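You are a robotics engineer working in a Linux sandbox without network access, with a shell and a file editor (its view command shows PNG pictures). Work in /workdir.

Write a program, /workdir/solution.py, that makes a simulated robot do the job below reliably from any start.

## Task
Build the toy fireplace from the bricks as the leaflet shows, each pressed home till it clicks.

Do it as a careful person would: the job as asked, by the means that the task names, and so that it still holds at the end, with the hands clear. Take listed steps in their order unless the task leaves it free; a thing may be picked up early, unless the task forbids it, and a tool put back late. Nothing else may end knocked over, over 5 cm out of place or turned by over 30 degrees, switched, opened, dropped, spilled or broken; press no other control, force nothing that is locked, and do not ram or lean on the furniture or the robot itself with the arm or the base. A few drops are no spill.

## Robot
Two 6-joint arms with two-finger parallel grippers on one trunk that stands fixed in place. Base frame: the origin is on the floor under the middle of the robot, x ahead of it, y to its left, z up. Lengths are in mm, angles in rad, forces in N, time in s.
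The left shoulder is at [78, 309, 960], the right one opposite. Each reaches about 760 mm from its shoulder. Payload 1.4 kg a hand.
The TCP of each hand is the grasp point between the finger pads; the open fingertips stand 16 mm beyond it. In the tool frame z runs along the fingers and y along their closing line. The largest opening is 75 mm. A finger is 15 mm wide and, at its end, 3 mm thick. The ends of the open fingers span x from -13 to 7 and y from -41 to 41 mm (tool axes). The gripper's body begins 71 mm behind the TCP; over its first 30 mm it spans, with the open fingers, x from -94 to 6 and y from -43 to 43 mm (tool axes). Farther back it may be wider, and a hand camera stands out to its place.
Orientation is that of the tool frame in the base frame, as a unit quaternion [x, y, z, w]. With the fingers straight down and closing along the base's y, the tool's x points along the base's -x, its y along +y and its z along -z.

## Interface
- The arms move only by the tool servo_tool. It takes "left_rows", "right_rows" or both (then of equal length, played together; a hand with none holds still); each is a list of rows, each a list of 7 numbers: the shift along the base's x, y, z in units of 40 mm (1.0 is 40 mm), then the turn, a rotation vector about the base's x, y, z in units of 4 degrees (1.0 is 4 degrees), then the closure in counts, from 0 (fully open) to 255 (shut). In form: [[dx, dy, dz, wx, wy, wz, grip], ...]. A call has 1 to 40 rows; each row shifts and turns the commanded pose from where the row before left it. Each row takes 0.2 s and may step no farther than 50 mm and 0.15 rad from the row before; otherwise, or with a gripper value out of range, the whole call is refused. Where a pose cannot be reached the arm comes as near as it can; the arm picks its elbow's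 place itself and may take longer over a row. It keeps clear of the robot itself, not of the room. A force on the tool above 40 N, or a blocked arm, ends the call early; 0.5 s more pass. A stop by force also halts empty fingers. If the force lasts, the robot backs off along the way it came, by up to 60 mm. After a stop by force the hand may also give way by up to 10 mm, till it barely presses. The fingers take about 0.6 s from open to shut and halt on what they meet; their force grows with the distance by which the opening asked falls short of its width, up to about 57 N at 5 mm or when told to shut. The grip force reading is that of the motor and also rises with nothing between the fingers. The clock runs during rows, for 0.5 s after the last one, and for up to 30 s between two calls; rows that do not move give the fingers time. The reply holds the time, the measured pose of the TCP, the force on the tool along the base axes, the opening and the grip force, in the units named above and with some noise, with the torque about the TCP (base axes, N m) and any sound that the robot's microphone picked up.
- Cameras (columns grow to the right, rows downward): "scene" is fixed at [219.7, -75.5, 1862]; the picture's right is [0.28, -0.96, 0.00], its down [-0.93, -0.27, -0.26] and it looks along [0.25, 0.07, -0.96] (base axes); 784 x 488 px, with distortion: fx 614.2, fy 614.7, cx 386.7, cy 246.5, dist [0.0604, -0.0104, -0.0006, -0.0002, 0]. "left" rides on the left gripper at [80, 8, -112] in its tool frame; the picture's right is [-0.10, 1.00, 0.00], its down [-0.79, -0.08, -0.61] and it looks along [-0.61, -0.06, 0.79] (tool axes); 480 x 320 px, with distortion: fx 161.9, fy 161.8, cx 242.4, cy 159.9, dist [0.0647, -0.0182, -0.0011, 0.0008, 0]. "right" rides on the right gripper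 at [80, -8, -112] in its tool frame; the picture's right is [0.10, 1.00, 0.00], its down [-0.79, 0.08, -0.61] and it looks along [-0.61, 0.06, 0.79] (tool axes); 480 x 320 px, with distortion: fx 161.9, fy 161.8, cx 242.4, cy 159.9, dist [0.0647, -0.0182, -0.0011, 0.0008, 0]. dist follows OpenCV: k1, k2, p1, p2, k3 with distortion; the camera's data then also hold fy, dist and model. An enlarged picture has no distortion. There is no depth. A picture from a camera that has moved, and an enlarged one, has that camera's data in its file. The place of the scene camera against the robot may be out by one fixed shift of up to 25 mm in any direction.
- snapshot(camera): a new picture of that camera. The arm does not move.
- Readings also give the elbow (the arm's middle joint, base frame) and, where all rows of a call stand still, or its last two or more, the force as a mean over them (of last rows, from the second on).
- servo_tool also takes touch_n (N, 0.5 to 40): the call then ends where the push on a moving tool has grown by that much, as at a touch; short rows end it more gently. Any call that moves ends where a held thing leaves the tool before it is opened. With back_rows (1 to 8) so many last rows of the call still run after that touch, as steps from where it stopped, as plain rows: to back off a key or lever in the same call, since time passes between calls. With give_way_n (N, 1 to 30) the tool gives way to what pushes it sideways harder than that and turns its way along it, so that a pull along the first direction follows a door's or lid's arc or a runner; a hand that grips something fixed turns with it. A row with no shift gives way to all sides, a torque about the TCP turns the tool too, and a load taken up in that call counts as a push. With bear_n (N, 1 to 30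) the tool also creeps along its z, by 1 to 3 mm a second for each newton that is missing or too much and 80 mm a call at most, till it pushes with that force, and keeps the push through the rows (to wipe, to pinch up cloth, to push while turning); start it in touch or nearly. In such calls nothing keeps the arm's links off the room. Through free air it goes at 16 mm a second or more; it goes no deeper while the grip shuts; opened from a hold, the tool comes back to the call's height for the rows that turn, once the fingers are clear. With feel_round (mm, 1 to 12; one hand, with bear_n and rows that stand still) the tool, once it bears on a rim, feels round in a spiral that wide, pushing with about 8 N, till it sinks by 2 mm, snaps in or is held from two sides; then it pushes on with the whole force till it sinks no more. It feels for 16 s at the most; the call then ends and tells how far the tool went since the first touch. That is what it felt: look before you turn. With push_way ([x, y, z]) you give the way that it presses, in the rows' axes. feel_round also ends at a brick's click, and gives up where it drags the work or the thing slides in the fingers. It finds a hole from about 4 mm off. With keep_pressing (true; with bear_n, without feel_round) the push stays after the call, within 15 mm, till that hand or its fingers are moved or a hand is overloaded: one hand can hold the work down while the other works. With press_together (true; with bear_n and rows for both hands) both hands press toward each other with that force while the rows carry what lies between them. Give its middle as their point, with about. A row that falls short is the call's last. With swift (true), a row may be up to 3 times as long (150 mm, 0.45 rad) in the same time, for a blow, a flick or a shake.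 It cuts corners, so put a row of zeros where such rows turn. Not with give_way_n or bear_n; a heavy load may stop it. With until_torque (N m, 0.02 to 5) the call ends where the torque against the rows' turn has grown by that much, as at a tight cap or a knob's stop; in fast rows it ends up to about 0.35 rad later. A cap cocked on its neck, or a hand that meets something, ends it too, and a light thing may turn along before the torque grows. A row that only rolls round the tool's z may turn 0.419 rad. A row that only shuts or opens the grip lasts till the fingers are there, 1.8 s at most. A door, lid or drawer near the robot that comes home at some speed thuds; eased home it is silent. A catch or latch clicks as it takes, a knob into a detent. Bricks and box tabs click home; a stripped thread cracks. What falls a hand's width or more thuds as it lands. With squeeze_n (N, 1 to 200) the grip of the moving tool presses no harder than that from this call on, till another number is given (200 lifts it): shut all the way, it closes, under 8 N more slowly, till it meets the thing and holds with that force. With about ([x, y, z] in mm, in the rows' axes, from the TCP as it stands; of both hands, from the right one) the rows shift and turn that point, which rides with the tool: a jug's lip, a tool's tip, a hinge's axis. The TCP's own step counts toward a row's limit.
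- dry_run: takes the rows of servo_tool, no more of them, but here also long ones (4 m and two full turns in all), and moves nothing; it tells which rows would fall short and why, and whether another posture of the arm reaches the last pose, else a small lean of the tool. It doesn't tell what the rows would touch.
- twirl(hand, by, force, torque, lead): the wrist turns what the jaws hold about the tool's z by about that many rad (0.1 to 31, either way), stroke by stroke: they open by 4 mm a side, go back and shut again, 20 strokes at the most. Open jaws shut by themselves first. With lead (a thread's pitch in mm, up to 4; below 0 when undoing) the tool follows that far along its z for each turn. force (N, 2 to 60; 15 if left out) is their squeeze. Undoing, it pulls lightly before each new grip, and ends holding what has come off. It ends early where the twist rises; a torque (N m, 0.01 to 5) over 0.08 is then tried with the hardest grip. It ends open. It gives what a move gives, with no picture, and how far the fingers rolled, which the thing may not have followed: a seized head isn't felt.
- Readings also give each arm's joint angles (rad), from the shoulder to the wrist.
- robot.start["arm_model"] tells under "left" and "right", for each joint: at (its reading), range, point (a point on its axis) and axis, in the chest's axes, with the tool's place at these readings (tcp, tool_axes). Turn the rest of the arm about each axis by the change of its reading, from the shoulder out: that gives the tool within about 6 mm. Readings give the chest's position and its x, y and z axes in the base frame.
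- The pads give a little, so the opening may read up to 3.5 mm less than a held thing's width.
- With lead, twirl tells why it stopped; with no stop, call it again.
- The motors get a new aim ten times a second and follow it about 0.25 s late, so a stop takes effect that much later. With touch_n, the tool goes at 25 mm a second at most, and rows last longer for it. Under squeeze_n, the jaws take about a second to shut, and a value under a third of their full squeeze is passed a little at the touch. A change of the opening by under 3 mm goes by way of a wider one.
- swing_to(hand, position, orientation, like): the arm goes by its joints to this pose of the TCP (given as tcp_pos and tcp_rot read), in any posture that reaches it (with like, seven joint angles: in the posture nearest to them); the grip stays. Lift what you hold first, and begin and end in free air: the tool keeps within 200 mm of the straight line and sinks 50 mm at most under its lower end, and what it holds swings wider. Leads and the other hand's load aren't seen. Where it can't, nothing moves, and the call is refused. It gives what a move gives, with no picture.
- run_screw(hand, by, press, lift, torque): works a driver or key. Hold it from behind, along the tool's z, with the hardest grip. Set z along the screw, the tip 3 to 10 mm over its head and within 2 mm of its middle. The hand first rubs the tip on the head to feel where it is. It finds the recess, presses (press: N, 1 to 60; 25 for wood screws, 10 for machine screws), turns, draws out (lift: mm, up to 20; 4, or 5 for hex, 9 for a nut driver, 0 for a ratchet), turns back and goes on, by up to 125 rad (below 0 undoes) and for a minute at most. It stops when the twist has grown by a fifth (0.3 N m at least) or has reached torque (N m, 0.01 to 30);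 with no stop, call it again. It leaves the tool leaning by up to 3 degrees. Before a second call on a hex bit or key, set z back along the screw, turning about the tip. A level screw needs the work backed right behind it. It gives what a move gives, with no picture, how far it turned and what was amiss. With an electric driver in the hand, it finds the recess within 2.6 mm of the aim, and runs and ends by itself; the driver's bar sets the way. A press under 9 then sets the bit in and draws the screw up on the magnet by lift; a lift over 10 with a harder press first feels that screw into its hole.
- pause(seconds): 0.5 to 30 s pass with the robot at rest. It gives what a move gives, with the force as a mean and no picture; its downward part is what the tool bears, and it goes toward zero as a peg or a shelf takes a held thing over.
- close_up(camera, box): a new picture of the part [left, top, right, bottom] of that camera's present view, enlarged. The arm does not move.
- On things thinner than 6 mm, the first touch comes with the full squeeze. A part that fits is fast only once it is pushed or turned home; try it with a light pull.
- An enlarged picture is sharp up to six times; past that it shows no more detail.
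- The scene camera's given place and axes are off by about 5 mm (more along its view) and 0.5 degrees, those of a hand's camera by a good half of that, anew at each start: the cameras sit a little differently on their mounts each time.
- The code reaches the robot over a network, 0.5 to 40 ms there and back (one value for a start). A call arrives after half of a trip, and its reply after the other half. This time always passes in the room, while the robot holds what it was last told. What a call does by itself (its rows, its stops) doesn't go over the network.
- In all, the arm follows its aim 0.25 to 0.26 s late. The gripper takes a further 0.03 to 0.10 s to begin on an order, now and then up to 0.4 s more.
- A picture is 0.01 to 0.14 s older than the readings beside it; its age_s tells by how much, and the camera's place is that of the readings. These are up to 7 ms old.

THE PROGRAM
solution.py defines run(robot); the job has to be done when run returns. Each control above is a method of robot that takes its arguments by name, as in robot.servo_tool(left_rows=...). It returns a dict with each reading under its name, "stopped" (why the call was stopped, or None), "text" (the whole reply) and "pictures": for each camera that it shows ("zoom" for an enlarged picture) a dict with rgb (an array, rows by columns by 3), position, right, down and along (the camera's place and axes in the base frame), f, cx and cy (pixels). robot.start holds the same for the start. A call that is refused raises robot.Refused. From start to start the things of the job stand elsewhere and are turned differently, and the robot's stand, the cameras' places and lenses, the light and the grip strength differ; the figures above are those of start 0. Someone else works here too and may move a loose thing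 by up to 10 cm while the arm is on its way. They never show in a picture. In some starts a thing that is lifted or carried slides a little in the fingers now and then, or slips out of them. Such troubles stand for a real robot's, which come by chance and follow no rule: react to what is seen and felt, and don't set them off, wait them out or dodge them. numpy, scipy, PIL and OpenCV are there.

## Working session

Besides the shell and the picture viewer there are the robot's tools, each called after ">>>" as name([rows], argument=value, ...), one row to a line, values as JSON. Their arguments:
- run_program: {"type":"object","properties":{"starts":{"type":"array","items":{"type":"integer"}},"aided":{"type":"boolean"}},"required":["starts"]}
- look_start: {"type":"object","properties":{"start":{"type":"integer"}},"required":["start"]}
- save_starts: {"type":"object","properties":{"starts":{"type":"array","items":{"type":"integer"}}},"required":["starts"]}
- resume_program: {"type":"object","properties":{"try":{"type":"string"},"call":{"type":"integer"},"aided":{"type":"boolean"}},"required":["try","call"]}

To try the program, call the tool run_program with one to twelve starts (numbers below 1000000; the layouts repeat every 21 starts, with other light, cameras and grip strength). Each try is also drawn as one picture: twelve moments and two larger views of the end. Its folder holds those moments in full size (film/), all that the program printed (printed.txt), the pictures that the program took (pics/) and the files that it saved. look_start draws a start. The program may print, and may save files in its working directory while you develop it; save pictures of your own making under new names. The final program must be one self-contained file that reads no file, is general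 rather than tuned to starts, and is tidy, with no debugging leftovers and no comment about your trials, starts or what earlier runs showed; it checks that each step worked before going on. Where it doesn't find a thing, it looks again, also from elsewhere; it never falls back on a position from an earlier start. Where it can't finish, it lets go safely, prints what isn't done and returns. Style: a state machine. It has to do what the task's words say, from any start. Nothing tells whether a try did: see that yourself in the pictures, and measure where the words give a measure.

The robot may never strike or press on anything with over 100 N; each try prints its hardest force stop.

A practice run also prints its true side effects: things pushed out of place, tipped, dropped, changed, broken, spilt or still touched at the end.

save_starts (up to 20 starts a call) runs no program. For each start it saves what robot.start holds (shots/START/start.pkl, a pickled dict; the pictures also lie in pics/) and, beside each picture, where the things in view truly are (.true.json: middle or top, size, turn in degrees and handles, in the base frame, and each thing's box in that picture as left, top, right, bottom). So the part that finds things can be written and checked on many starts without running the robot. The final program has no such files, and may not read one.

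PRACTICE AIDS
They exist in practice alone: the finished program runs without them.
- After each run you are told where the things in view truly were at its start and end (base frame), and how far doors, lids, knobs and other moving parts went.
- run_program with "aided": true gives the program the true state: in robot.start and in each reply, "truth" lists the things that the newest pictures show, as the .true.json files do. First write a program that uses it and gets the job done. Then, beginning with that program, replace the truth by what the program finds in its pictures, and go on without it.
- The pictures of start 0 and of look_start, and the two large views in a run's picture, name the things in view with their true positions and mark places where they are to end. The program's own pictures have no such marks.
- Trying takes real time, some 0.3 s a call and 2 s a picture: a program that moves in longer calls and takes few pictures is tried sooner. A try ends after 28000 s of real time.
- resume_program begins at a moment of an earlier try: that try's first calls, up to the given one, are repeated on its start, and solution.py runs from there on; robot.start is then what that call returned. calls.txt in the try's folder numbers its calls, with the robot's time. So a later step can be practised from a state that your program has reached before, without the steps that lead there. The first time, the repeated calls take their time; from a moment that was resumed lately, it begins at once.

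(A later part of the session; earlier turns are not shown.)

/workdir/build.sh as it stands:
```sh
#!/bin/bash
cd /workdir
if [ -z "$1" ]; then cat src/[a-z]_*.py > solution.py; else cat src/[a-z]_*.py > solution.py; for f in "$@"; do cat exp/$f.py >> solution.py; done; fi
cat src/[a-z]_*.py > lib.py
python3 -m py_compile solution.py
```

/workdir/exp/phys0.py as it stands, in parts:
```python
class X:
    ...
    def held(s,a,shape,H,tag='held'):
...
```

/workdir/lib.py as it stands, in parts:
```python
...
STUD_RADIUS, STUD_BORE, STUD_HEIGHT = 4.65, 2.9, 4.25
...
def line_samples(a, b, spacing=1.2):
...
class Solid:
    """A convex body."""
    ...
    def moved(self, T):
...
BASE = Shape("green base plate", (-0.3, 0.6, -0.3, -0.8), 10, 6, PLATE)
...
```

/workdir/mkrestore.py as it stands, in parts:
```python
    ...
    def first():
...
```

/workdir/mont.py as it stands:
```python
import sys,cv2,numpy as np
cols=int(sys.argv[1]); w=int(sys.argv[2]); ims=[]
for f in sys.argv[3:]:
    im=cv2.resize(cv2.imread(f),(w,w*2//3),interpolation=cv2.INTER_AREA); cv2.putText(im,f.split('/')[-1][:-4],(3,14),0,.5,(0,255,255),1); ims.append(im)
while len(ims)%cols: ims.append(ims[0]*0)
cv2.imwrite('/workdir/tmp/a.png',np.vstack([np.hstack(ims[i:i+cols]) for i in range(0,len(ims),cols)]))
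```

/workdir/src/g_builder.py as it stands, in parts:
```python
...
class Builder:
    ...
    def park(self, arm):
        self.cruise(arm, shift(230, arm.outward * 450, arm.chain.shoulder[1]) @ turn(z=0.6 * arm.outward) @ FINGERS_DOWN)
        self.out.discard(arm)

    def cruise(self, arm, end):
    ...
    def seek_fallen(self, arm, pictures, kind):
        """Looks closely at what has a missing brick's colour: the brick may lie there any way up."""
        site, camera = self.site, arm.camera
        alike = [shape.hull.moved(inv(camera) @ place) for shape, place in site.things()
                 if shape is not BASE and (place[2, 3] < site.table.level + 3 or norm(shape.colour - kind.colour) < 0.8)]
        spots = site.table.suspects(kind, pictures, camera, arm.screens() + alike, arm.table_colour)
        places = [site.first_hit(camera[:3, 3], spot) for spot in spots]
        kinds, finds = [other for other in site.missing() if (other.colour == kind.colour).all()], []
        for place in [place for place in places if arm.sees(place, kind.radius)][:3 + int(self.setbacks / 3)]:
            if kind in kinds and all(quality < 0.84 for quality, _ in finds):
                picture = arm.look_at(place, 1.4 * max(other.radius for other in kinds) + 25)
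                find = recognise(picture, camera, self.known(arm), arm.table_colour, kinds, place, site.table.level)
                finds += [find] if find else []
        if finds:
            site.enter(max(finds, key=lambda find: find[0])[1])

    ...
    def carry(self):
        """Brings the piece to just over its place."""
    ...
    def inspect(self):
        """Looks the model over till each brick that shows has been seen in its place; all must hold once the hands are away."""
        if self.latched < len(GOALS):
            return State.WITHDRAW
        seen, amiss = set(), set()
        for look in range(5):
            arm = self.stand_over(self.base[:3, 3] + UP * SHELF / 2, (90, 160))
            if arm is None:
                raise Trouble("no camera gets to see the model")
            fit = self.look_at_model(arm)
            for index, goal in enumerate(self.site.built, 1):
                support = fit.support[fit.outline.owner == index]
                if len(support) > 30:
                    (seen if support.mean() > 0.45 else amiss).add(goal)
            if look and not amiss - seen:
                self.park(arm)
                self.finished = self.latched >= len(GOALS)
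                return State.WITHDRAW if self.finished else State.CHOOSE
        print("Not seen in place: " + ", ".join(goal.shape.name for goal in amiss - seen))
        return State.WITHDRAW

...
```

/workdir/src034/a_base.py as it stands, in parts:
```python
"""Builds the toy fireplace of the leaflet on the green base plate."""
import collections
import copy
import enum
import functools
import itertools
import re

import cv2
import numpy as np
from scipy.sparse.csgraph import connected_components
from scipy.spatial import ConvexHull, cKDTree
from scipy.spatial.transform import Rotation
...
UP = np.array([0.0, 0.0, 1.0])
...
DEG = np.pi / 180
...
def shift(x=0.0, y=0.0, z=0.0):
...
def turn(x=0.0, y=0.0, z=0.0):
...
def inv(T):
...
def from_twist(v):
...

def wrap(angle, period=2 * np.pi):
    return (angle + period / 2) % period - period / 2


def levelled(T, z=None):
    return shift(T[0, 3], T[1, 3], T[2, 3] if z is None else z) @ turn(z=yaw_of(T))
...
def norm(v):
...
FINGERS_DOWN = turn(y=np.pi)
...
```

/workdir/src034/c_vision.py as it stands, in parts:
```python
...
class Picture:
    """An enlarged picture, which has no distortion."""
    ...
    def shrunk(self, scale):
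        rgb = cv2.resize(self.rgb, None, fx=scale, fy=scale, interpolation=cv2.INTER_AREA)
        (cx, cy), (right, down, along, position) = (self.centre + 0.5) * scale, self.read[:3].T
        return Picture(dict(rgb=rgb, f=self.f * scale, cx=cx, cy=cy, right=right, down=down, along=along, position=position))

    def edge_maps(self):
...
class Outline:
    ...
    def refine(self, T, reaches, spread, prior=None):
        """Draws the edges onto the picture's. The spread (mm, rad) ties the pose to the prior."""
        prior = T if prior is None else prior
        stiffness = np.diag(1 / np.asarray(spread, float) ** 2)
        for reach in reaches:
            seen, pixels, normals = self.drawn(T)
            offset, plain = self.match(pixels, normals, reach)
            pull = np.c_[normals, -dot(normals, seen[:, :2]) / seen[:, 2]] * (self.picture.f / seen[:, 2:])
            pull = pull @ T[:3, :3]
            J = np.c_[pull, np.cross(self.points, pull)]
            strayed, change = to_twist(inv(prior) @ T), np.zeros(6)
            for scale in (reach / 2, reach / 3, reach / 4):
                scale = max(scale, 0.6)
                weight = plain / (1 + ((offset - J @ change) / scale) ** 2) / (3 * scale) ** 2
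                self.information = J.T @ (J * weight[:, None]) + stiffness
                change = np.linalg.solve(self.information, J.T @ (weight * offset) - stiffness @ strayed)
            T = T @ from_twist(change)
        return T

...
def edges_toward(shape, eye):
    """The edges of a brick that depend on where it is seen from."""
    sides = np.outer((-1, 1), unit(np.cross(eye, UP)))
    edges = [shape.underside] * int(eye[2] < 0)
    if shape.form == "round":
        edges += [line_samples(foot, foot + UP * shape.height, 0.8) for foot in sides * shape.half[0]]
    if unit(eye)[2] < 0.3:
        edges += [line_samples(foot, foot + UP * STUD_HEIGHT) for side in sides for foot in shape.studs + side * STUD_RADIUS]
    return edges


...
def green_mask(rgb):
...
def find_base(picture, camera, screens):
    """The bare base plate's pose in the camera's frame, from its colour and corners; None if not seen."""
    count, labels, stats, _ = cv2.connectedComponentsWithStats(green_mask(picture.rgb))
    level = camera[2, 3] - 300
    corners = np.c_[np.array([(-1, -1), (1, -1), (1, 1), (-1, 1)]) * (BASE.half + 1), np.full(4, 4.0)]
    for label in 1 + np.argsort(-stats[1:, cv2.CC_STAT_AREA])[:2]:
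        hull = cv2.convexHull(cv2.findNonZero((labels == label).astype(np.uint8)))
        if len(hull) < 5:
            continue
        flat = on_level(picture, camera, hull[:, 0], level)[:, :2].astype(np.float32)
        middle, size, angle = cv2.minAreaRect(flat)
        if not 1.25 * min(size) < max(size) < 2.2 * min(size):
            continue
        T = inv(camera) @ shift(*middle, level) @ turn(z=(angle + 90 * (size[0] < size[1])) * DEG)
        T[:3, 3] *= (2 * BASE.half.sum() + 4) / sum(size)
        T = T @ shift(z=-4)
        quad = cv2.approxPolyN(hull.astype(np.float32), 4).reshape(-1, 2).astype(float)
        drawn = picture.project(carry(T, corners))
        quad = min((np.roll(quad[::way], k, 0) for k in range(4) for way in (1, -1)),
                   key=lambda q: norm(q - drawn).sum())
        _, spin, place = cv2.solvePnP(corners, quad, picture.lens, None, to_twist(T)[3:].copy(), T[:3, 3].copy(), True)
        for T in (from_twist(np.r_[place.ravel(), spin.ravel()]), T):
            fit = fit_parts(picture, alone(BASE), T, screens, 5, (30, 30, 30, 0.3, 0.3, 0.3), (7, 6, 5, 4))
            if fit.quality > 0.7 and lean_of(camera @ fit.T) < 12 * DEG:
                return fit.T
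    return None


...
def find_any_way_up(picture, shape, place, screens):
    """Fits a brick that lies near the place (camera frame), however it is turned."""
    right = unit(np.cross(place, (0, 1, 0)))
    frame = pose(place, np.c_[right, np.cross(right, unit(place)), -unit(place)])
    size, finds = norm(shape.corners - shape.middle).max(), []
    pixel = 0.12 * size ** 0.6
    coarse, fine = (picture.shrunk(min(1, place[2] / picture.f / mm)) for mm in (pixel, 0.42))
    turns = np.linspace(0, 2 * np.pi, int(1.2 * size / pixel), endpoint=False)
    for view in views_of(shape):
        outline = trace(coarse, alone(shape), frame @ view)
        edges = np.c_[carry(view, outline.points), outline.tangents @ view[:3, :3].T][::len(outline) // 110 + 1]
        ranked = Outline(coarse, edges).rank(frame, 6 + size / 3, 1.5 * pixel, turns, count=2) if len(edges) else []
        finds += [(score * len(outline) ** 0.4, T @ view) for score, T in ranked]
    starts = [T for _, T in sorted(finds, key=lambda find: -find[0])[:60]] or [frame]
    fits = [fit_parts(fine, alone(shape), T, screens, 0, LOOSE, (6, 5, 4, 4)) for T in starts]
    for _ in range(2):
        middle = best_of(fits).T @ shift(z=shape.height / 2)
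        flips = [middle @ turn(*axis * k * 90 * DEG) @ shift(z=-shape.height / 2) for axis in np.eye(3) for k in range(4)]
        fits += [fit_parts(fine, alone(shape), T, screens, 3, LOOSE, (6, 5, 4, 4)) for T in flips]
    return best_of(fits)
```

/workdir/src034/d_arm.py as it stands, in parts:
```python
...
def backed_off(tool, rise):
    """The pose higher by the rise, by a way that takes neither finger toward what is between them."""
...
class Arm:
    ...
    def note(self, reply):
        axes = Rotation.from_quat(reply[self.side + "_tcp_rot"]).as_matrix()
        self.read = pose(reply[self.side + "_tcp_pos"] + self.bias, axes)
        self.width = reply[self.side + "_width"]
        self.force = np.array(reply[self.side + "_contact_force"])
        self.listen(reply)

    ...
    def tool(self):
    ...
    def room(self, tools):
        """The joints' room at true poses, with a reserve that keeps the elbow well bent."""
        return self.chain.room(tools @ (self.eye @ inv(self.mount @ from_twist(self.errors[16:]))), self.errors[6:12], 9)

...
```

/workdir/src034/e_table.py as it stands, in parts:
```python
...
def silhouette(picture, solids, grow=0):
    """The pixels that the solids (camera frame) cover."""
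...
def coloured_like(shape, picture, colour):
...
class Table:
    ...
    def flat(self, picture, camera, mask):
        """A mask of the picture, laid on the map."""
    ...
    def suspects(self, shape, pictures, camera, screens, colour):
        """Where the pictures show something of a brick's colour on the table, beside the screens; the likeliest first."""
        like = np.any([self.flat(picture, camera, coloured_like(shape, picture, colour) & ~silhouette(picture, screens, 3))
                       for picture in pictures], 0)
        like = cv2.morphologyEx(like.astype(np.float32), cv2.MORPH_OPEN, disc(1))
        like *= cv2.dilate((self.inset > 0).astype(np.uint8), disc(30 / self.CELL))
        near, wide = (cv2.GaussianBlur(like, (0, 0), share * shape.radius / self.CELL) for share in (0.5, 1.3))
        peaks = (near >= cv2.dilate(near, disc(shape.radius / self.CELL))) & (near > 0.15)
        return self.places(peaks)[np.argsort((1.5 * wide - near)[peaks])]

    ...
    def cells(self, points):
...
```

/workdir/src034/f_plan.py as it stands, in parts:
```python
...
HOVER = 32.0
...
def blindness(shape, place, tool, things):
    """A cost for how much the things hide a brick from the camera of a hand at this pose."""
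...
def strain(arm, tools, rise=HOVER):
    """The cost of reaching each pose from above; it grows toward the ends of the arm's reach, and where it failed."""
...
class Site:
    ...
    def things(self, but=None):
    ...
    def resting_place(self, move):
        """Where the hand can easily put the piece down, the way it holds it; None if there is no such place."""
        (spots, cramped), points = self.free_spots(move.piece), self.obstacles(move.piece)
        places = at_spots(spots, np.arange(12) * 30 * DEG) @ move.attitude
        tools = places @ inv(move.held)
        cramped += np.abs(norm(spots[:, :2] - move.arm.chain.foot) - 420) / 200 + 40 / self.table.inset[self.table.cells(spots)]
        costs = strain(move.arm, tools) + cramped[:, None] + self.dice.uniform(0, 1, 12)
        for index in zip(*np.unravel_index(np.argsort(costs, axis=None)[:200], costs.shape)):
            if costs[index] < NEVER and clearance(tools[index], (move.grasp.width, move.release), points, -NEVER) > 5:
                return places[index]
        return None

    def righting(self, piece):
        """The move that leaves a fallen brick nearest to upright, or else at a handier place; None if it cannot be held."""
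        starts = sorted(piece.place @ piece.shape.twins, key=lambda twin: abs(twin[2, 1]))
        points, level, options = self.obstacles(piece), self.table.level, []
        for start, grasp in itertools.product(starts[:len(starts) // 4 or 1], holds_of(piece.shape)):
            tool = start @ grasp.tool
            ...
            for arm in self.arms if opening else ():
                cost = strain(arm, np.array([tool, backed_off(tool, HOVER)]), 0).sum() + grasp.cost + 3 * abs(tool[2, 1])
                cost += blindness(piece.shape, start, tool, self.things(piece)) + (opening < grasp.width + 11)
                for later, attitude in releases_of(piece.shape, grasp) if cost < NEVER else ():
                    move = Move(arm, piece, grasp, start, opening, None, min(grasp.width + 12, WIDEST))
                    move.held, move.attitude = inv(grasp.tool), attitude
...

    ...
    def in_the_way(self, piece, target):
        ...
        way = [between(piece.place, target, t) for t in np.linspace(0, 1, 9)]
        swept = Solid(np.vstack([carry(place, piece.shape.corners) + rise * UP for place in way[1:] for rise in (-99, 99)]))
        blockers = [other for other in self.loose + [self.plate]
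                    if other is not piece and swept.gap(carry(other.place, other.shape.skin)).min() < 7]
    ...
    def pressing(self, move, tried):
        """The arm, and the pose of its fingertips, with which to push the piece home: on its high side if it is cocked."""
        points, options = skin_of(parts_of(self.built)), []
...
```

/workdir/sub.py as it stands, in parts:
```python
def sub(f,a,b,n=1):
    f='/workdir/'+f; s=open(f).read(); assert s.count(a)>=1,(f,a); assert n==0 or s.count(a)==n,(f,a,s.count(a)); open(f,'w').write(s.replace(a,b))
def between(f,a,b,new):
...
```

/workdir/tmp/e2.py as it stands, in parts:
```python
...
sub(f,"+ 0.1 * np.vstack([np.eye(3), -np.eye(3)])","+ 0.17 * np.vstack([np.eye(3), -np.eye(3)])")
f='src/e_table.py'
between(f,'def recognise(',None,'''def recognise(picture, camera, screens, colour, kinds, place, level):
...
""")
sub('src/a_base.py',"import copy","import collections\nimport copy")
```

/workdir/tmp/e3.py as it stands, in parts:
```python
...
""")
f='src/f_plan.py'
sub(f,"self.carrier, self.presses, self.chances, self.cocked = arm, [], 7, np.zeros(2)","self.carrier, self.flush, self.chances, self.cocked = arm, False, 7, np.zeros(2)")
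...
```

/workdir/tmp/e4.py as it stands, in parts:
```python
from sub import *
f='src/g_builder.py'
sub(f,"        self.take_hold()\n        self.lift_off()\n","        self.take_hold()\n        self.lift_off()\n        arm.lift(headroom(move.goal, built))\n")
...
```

```bash
cd /workdir && cat > tmp/e1.py <<'E'
import sys; sys.path.insert(0,'/workdir')
from sub import *
sub('src/a_base.py','''def wrap(angle, period=2 * np.pi):
    return (angle + period / 2) % period - period / 2


''','')
sub('src/a_base.py','''"""Builds the toy fireplace of the leaflet on the green base plate."""
''','''"""Builds the toy fireplace of the leaflet on the green base plate.

The states (see Builder):
    FIND_PLATE -> CALIBRATE -> SURVEY -> CHOOSE
    CHOOSE -> PICK -> CARRY -> SEAT -> CHECK -> CHOOSE      the leaflet's next brick
    CHECK -> PRESS or RETAKE                                it has not clicked
    CHOOSE -> RAKE, DRAG, or PICK -> SET_DOWN               a brick or the base plate is out of reach
    CHOOSE -> SEARCH, PICK -> TUMBLE, or MEND               a brick is gone, has fallen over, or has popped loose
    CHOOSE -> INSPECT -> WITHDRAW -> DONE                   all are in place
    any state -> RECOVER, and in the end WITHDRAW           a step has failed
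"""
''')
sub('src/c_vision.py','''        return Picture(dict(rgb=rgb, f=self.f * scale, cx=cx, cy=cy, right=right, down=down, along=along, position=position))''',
'''        return Picture(dict(rgb=rgb, f=self.f * scale, cx=cx, cy=cy,
                            right=right, down=down, along=along, position=position))''')
sub('src/c_vision.py','''        edges += [line_samples(foot, foot + UP * STUD_HEIGHT) for side in sides for foot in shape.studs + side * STUD_RADIUS]''',
'''        edges += [line_samples(foot, foot + UP * STUD_HEIGHT)
                  for side in sides for foot in shape.studs + side * STUD_RADIUS]''')
sub('src/c_vision.py','''        flips = [middle @ turn(*axis * k * 90 * DEG) @ shift(z=-shape.height / 2) for axis in np.eye(3) for k in range(4)]''',
'''        flips = [middle @ turn(*axis * k * 90 * DEG) @ shift(z=-shape.height / 2)
                 for axis in np.eye(3) for k in range(4)]''')
sub('src/c_vision.py','self.information','information',2)
sub('src/c_vision.py','''    count, labels, stats, _ = cv2.connectedComponentsWithStats(green_mask(picture.rgb))
    level''','''    labels, stats = cv2.connectedComponentsWithStats(green_mask(picture.rgb))[1:3]
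    level''')
sub('src/d_arm.py','''        return self.chain.room(tools @ (self.eye @ inv(self.mount @ from_twist(self.errors[16:]))), self.errors[6:12], 9)''',
'''        flange = self.eye @ inv(self.mount @ from_twist(self.errors[16:]))
        return self.chain.room(tools @ flange, self.errors[6:12], 9)''')
sub('src/d_arm.py','''        self.force = np.array(reply[self.side + "_contact_force"])
''','')
sub('src/e_table.py','''        """Where the pictures show something of a brick's colour on the table, beside the screens; the likeliest first."""
        like = np.any([self.flat(picture, camera, coloured_like(shape, picture, colour) & ~silhouette(picture, screens, 3))
                       for picture in pictures], 0)
''','''        """Where the pictures show a brick's colour on the table, beside the screens; the likeliest place first."""
        masks = [coloured_like(shape, picture, colour) & ~silhouette(picture, screens, 3) for picture in pictures]
        like = np.any([self.flat(picture, camera, mask) for picture, mask in zip(pictures, masks)], 0)
''')
sub('src/f_plan.py','''        cramped += np.abs(norm(spots[:, :2] - move.arm.chain.foot) - 420) / 200 + 40 / self.table.inset[self.table.cells(spots)]
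''','''        cramped += np.abs(norm(spots[:, :2] - move.arm.chain.foot) - 420) / 200
        cramped += 40 / self.table.inset[self.table.cells(spots)]
''')
sub('src/f_plan.py','''"""The move that leaves a fallen brick nearest to upright, or else at a handier place; None if it cannot be held."""''',
'''"""The move that leaves a fallen brick nearest to upright, or at a handier place; None if no hand gets it."""''')
sub('src/f_plan.py','''                cost = strain(arm, np.array([tool, backed_off(tool, HOVER)]), 0).sum() + grasp.cost + 3 * abs(tool[2, 1])
                cost += blindness(piece.shape, start, tool, self.things(piece)) + (opening < grasp.width + 11)
''','''                cost = strain(arm, np.array([tool, backed_off(tool, HOVER)]), 0).sum()
                cost += grasp.cost + 3 * abs(tool[2, 1]) + (opening < grasp.width + 11)
                cost += blindness(piece.shape, start, tool, self.things(piece))
''')
sub('src/f_plan.py','''        swept = Solid(np.vstack([carry(place, piece.shape.corners) + rise * UP for place in way[1:] for rise in (-99, 99)]))''',
'''        swept = Solid(np.vstack([carry(place, piece.shape.corners) + rise * UP
                                 for place in way[1:] for rise in (-99, 99)]))''')
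sub('src/f_plan.py','''"""The arm, and the pose of its fingertips, with which to push the piece home: on its high side if it is cocked."""''',
'''"""The arm and the pose of its fingertips to push the piece home with: on its high side if it is cocked."""''')
sub('src/g_builder.py','''        self.cruise(arm, shift(230, arm.outward * 450, arm.chain.shoulder[1]) @ turn(z=0.6 * arm.outward) @ FINGERS_DOWN)''',
'''        aside = shift(230, arm.outward * 450, arm.chain.shoulder[1])
        self.cruise(arm, aside @ turn(z=0.6 * arm.outward) @ FINGERS_DOWN)''')
sub('src/g_builder.py','''        alike = [shape.hull.moved(inv(camera) @ place) for shape, place in site.things()
                 if shape is not BASE and (place[2, 3] < site.table.level + 3 or norm(shape.colour - kind.colour) < 0.8)]''',
'''        alike = [shape.hull.moved(inv(camera) @ place) for shape, place in site.things()[1:]
                 if place[2, 3] < site.table.level + 3 or norm(shape.colour - kind.colour) < 0.8]''')
sub('src/g_builder.py','''"""Looks the model over till each brick that shows has been seen in its place; all must hold once the hands are away."""''',
'''"""Looks till each brick that shows has been seen in its place. All must still hold with the hands away."""''')
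E
python3 tmp/e1.py; cat exp/rec.py exp/dbg.py exp/cfg.py; grep -n "wrap" exp/{rec,dbg,cfg,restore}.py; awk 'length>120{print FILENAME":"FNR": "$0}' src/*.py
```

```text
import pickle, time
class Rec:
    def __init__(s, robot):
        s._r=robot; s.start=robot.start; s.Refused=robot.Refused; s.log=[]
    def __getattr__(s,name):
        def f(**k):
            r=getattr(s._r,name)(**k)
            q=dict(r)
            if q.get('pictures'):
                q['pictures']={c:dict(p,rgb=None) for c,p in q['pictures'].items()}
            s.log.append((name,k,q))
            return r
        return f
    def save(s): pickle.dump((s.start,s.log),open('log.pkl','wb'))
np.set_printoptions(precision=2,suppress=True,linewidth=170)
def tw(T): return to_twist(T)/[1,1,1,DEG,DEG,DEG]
def extra(t): return [l for l in t.split('\n') if l and not l.startswith(('left_','right_','time','chest')) and 'allow a turn' not in l]
def draw(fits,name,k=2):
    pic=fits[0].outline.picture
    im=cv2.resize(pic.rgb[:,:,::-1],None,fx=k,fy=k,interpolation=cv2.INTER_CUBIC)
    for f in fits:
        if not len(f.outline): continue
        _,px,_=f.outline.drawn(f.T)
        for p,v in zip(px,f.support):
            q=((p+.5)*k-.5).round().astype(int)
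            if 0<=q[0]<im.shape[1]-1 and 0<=q[1]<im.shape[0]-1: im[q[1]:q[1]+2,q[0]:q[0]+2]=(255,255,0) if v>.3 else (255,0,255)
    if name: cv2.imwrite(name+'.jpg',im)
    return im
import traceback,builtins
LOG=open('log.txt','w'); CFG=dict(limit=19,calls=1600)
def say(*a): builtins.print(*a,file=LOG,flush=True)
import sys
def print(*a):
    say('!!',*a)
    if sys.exc_info()[0] not in (None,Trouble): say('!! EXC',traceback.format_exc()[-1200:])
def f1(v,n=1): return '['+' '.join('%.*f'%(n,x) for x in np.ravel(v))+']'
FITS=[]
_fit_parts=fit_parts
def fit_parts(*a,**k):
    f=_fit_parts(*a,**k); FITS.append(f); return f
def hook(cls,name,after,always=False):
    old=getattr(cls,name)
    def new(self,*a,**k):
        r=None
        try:
            r=old(self,*a,**k); return r
        finally:
            try: after(self,r,*a,**k)
            except Stop: raise
            except Exception: say('hook',traceback.format_exc())
    setattr(cls,name,new)
class Stop(BaseException): pass
def N(): return len(REC.log)
def shot(tag,n):
    if not FITS: return ''
    fs=[f for f in FITS[-n:] if f.outline.picture is FITS[-1].outline.picture]; del FITS[:]
    draw(fs,'%04d_%s'%(N(),tag),1.5); return f1([f.quality for f in fs],2)
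def a_state(name):
    def f(b,r):
        m=b.move; del FITS[:]
        say('%d %s -> %s'%(N(),name.upper(),r and r.name))
        if name=='choose' and m: say('=====',len(b.site.built),m.piece.shape.name,m.arm.side,'spin',m.grasp.spin,'tilt',m.grasp.tilt,f1(carry(m.grasp.tool,UP*TIP)),f1(tw(m.start)[[0,1,5]],0),'GOAL' if m.goal else f1(tw(m.target)[[0,1,5]],0))
        if name=='choose' and m and m.piece.fallen: say('   fallen: w %.0f tool %.0f>%.0f piece %.0f>%.0f'%(m.grasp.width,180-lean_of(m.start@m.grasp.tool)/DEG,180-lean_of(m.target@m.grasp.tool)/DEG,lean_of(m.start)/DEG,lean_of(m.target)/DEG))
        if name=='calibrate': say('  base',f1(tw(b.base)))
        if name in('survey','search') and b.site: say('  loose',len(b.site.loose),'missing',[k.name for k in b.site.missing()],'doubts',[f1(d[:2],0) for d in b.site.doubts])
        if name=='choose' and b.site: SNAP.append((N(),snapshot(b)))
        if name=='check' and r is State.CHOOSE and b.site and len(b.site.built)>=CFG['limit'] and CFG['limit']<19: raise Stop
        if N()>CFG['calls'] or b.setbacks>CFG.get('setbacks',99): raise Stop
    return f
SNAP=[]
def snapshot(b):
    s=b.site
    return dict(arms={a.side:(a.errors,a.eye,a.table_colour,a.opening) for a in b.arms},top=np.packbits(s.table.top),level=s.table.level,plate=s.plate.place,built=[GOALS.index(g) for g in s.built],loose=[(KINDS.index(p.shape),p.place) for p in s.loose])
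for s_ in State:
    if s_.name!='DONE': hook(Builder,s_.name.lower(),a_state(s_.name.lower()))
hook(Builder,'sight',lambda b,r,*a,**k: say('   ',N(),'sight',shot('sight',1),f1(tw(inv(b.move.start)@b.move.arm.tool@inv(b.move.grasp.tool))),'z %.1f'%(b.move.start[2,3]-b.site.table.level)))
hook(Builder,'gauge',lambda b,r,*a,**k: say('   ',N(),'gauge',shot('gauge',3),r is not None and f1(r,2),f1(tw(inv(b.base)@b.move.arm.tool@b.move.held@inv(b.move.target))[3:]),'F %.0f'%b.move.arm.force[2],f1(tw(b.base)[[0,1,2]]),'%.1f'%(yaw_of(b.base)/DEG),*(['H',f1(tw(b.move.grasp.tool@b.move.held))] if b.move.holding else [])))
hook(Builder,'look_at_model',lambda b,r,*a,**k: say('   ',N(),'model',shot('model',1),f1(tw(b.base)[:3]),'%.1f'%(yaw_of(b.base)/DEG)))
hook(Builder,'nudge',lambda b,r,off,p: say('   ',N(),'nudge',f1(off,2),'%.1f'%norm(off)))
hook(Builder,'push_home',lambda b,r,k: say('   ',N(),'rock' if k else 'push',b.latched,['click'] if b.clicked else []))
hook(Builder,'look_in_hand',lambda b,r,*a,**k: say('   ',N(),'hand',shot('hand',1) if FITS else '',f1(tw(b.move.grasp.tool@b.move.held)),'w',b.move.arm.width))
def a_play(a,r,*x,**k):
    e=[l for l in extra(REC.log[-1][2]['text']) if not l.startswith('stops so far')]
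    if e and e!=['heard: click']: say('    play',N(),a.side,e)
hook(Arm,'play',a_play)
_identify=identify
def identify(p,cam,sc,col,place,*a,**k):
    r=_identify(p,cam,sc,col,place,*a,**k); say('    ',N(),'id',f1(place[:2],0),*[(x.shape.name,f1(tw(x.place)[[0,1,2,5]])) for x in r]); IDS.append((N(),cam,[(s.corners,s.planes) for s in sc],col,place)); return r
IDS=[]
def run(robot):
    global REC
    REC=Rec(robot)
    if 'right' not in robot.start['pictures']:
        REC.start=dict(robot.start,pictures={h:dict(p,rgb=np.zeros((320,480,3),np.uint8)) for h,p in STARTS[str(robot.start['arm_model']['right']['at'])].items()})
    b=Builder(REC); t=time.time()
    try: CFG.get('main',Builder.run)(b)
    except Stop: pass
    except Exception: builtins.print(traceback.format_exc()[-900:])
    finally:
        REC.save(); pickle.dump((SNAP,IDS),open('snap.pkl','wb'))
        builtins.print('built',b.site and len(b.site.built),'latched',b.latched,'finished',b.finished,'calls',N(),'real %.0f'%(time.time()-t))

_find_any=find_any_way_up; ANY=[]
def find_any_way_up(*a):
    f=_find_any(*a); ANY.append(f); del FITS[:]; return f
_recognise=recognise
def recognise(p,cam,sc,col,kinds,place,level):
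    del ANY[:]; R=_recognise(p,cam,sc,col,kinds,place,level); r=R and R[1]; draw([best_of(ANY)],'%04d_any'%N(),2)
    say('    ',N(),'any',[k.name for k in kinds],f1(place,0),f1([f.quality for f in ANY],2),'h %.1f'%(lowest(cam@best_of(ANY).T,kinds[0].hull.corners)-level),*([r.shape.name,f1(r.middle),'lean %.0f'%(lean_of(r.place)/DEG),r.fallen] if r else [])); return R
CFG['limit']=19; CFG['calls']=1200; CFG['setbacks']=9
```

```bash
cd /workdir && ls runs/002_start1 runs/002_start1/pics runs/003_start0/pics runs/004_start12/pics | head -80
```

```text
runs/002_start1:
pics

runs/002_start1/pics:
000_left.json
000_left.png
000_right.json
000_right.png
000_scene.json
000_scene.png

runs/003_start0/pics:
000_left.json
000_left.png
000_right.json
000_right.png
000_scene.json
000_scene.png
001_zoom.json
001_zoom.png
002_zoom.json
002_zoom.png
003_zoom.json
003_zoom.png
004_zoom.json
004_zoom.png
005_zoom.json
005_zoom.png
006_zoom.json
006_zoom.png
007_zoom.json
007_zoom.png
008_zoom.json
008_zoom.png
009_zoom.json
009_zoom.png
010_zoom.json
010_zoom.png

runs/004_start12/pics:
000_left.json
000_left.png
000_right.json
000_right.png
000_scene.json
000_scene.png
005_zoom.json
005_zoom.png
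006_right.json
006_right.png
009_zoom.json
009_zoom.png
010_right.json
010_right.png
011_zoom.json
011_zoom.png
013_zoom.json
013_zoom.png
016_zoom.json
016_zoom.png
017_zoom.json
017_zoom.png
019_zoom.json
019_zoom.png
023_right.json
023_right.png
024_zoom.json
024_zoom.png
026_right.json
026_right.png
027_zoom.json
027_zoom.png
028_zoom.json
028_zoom.png
```

```bash
cd /workdir && sed -i "s/'F %.0f'%b.move.arm.force\[2\],//" exp/dbg.py && ./py mont.py 4 480 runs/004_start12/pics/0{05,09,11,13,16,17,19,24,27,28}_zoom.png runs/003_start0/pics/00{1,2}_zoom.png
```

```text
(no output)
```

View /workdir/tmp/a.png

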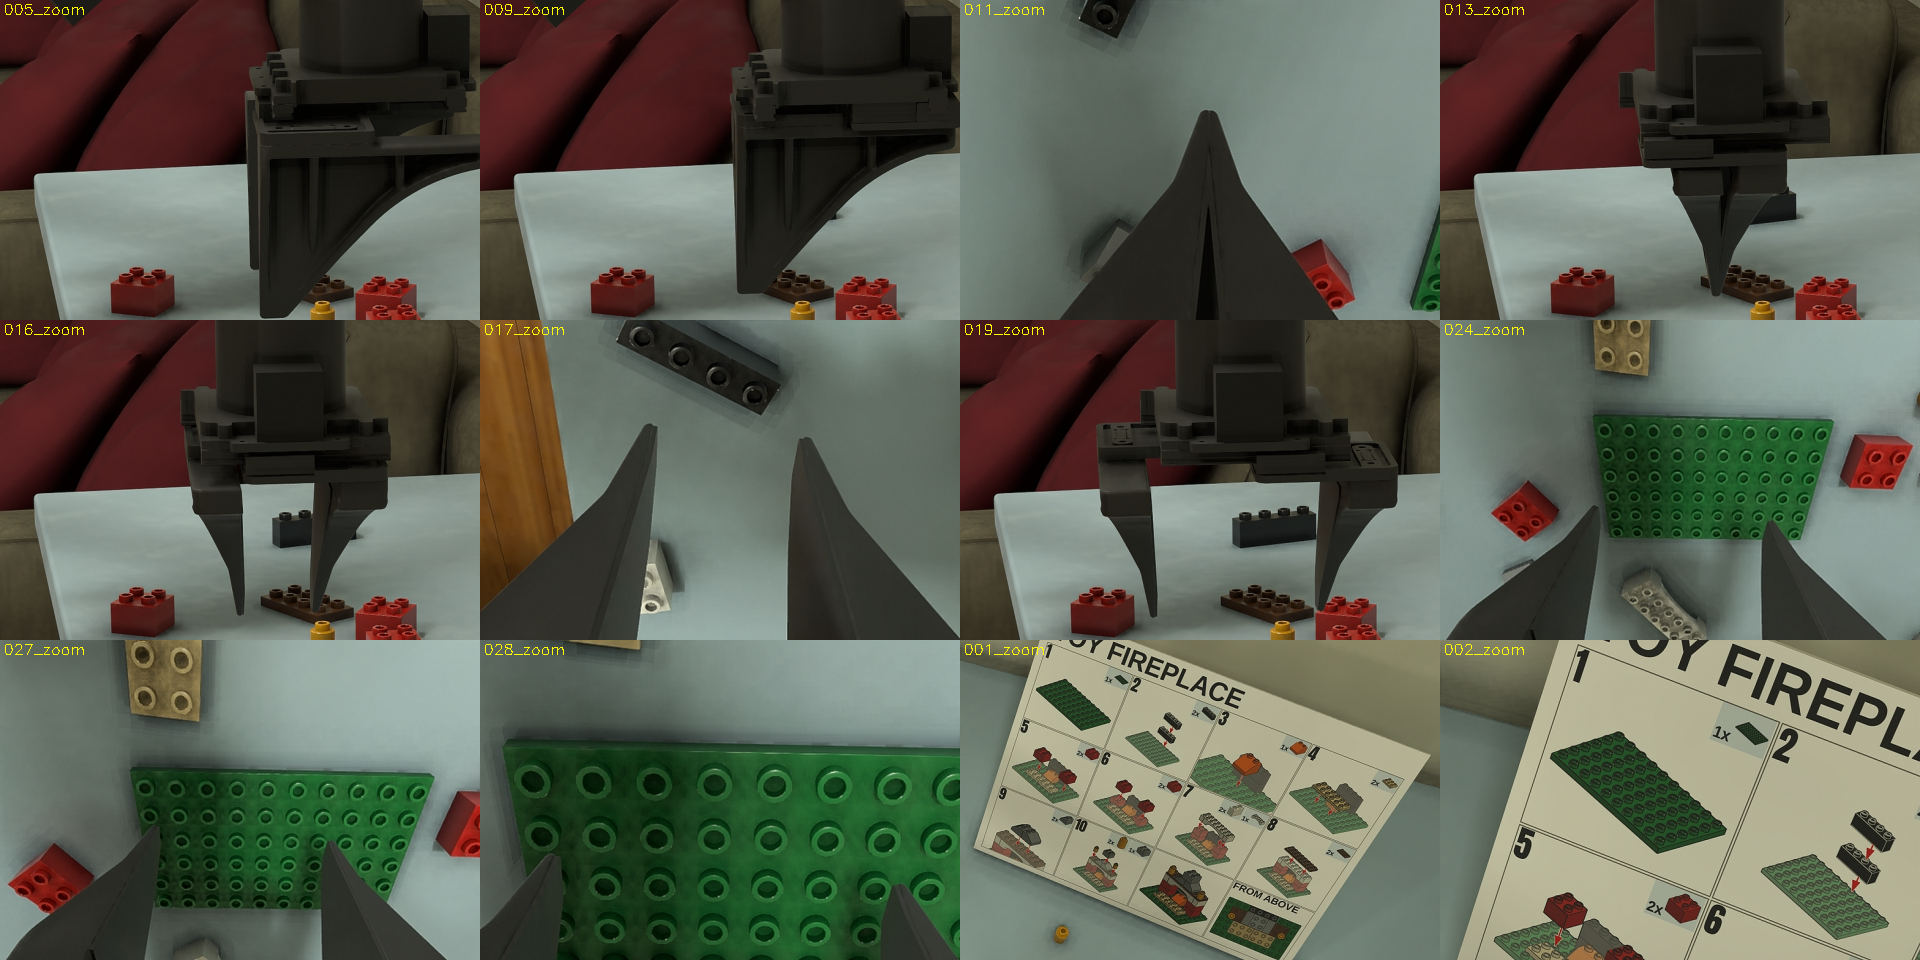

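```bash
cd /workdir && ./py mont.py 3 660 runs/003_start0/pics/0{02,03,04,05,06,07,08,09,10}_zoom.png; ls tmp/*.png | head -30
```

```text
tmp/a.png
tmp/all0.png
tmp/all1.png
tmp/b.png
tmp/c.png
```

View /workdir/tmp/a.png

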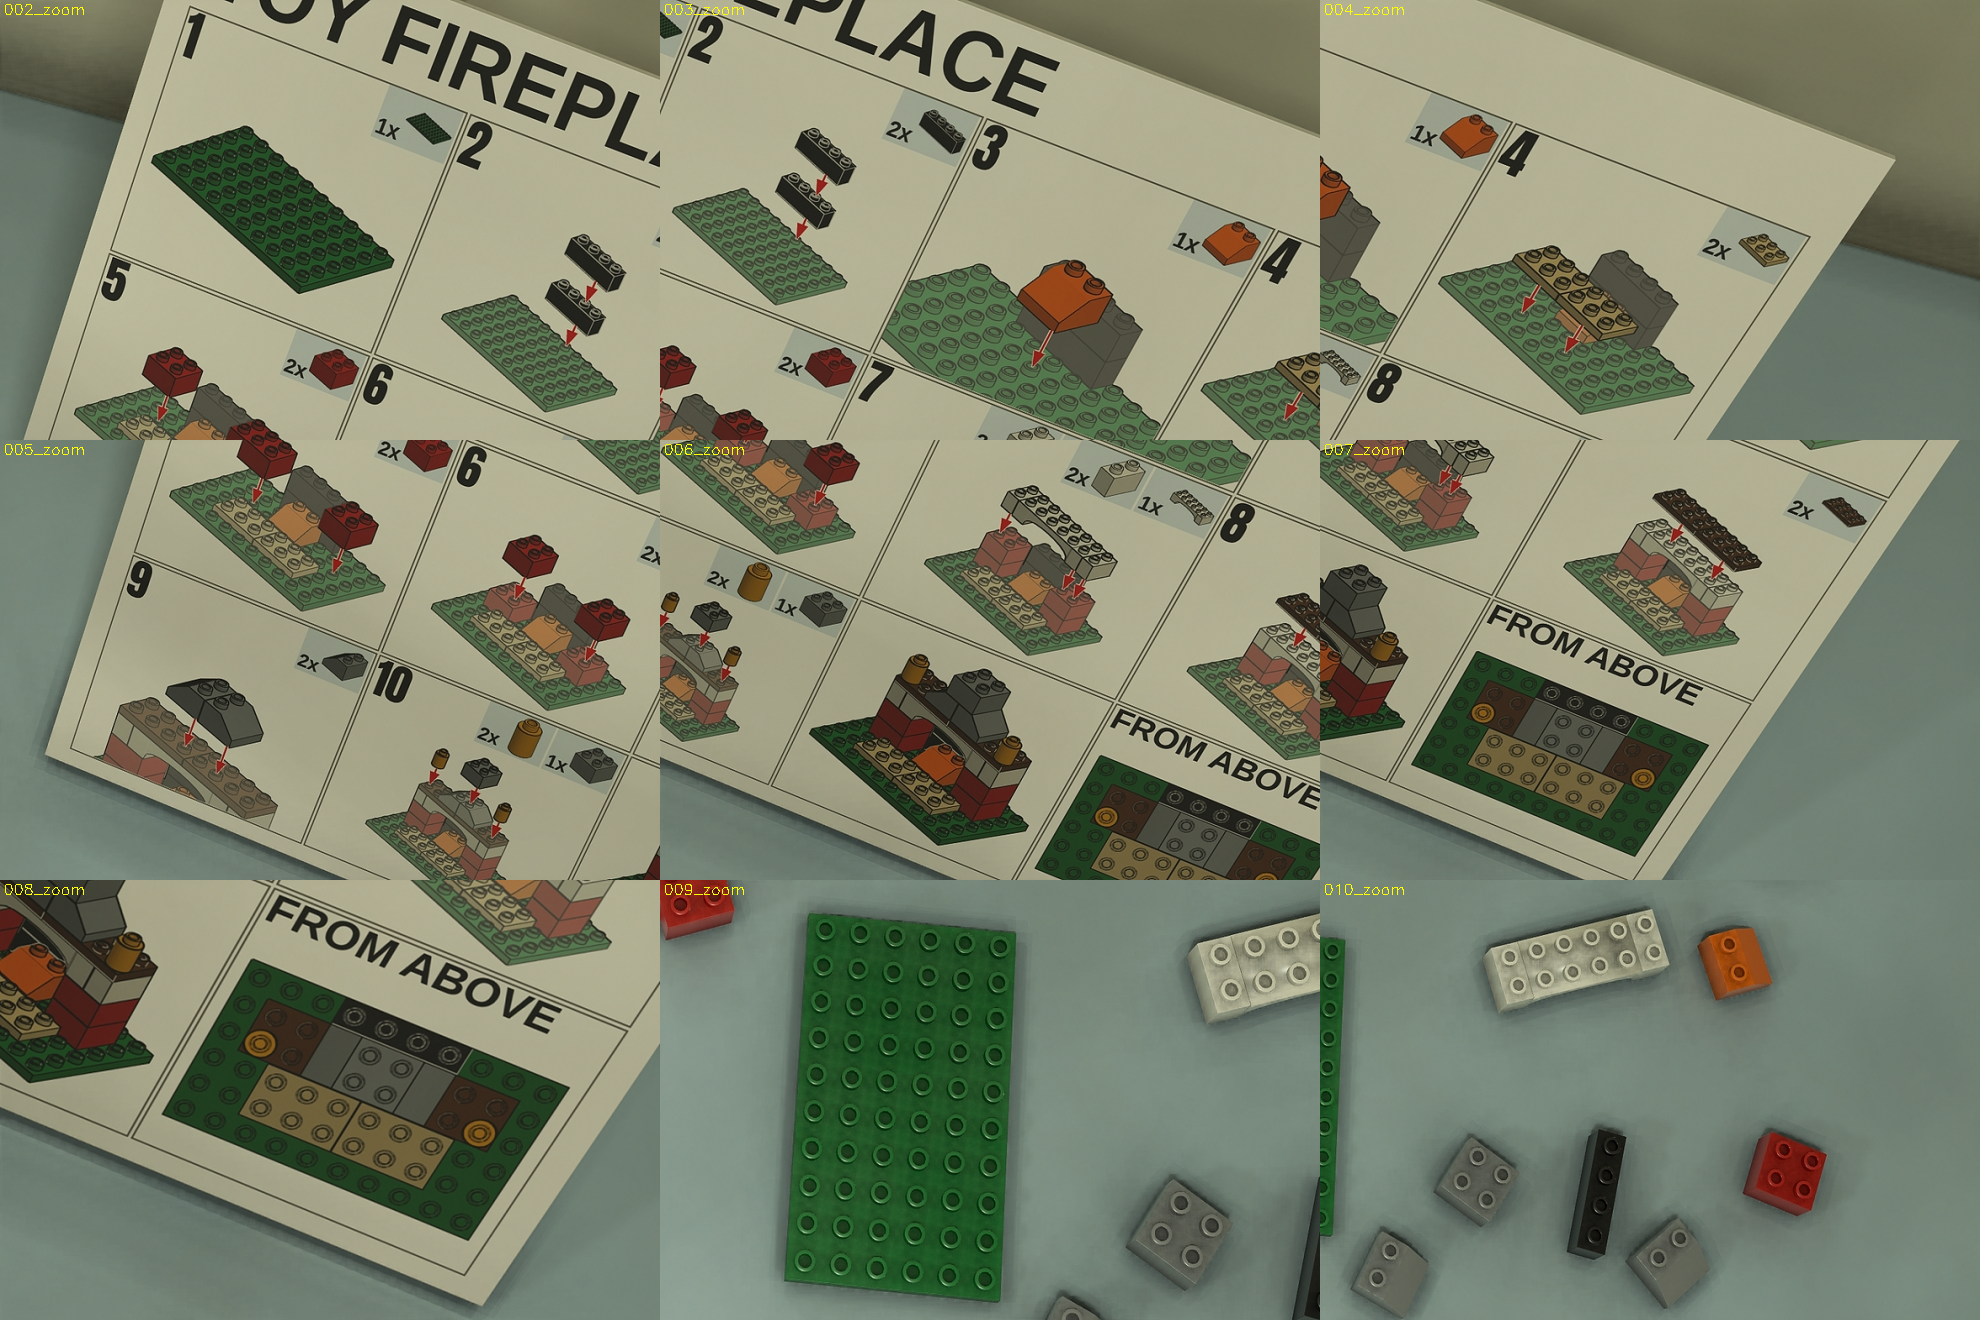

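```bash
cd /workdir && ./build.sh && wc solution.py && grep -n "open(\|imwrite\|pickle\|truth" solution.py; cp -r src src035
```

```text
  2466  15542 128045 solution.py
```

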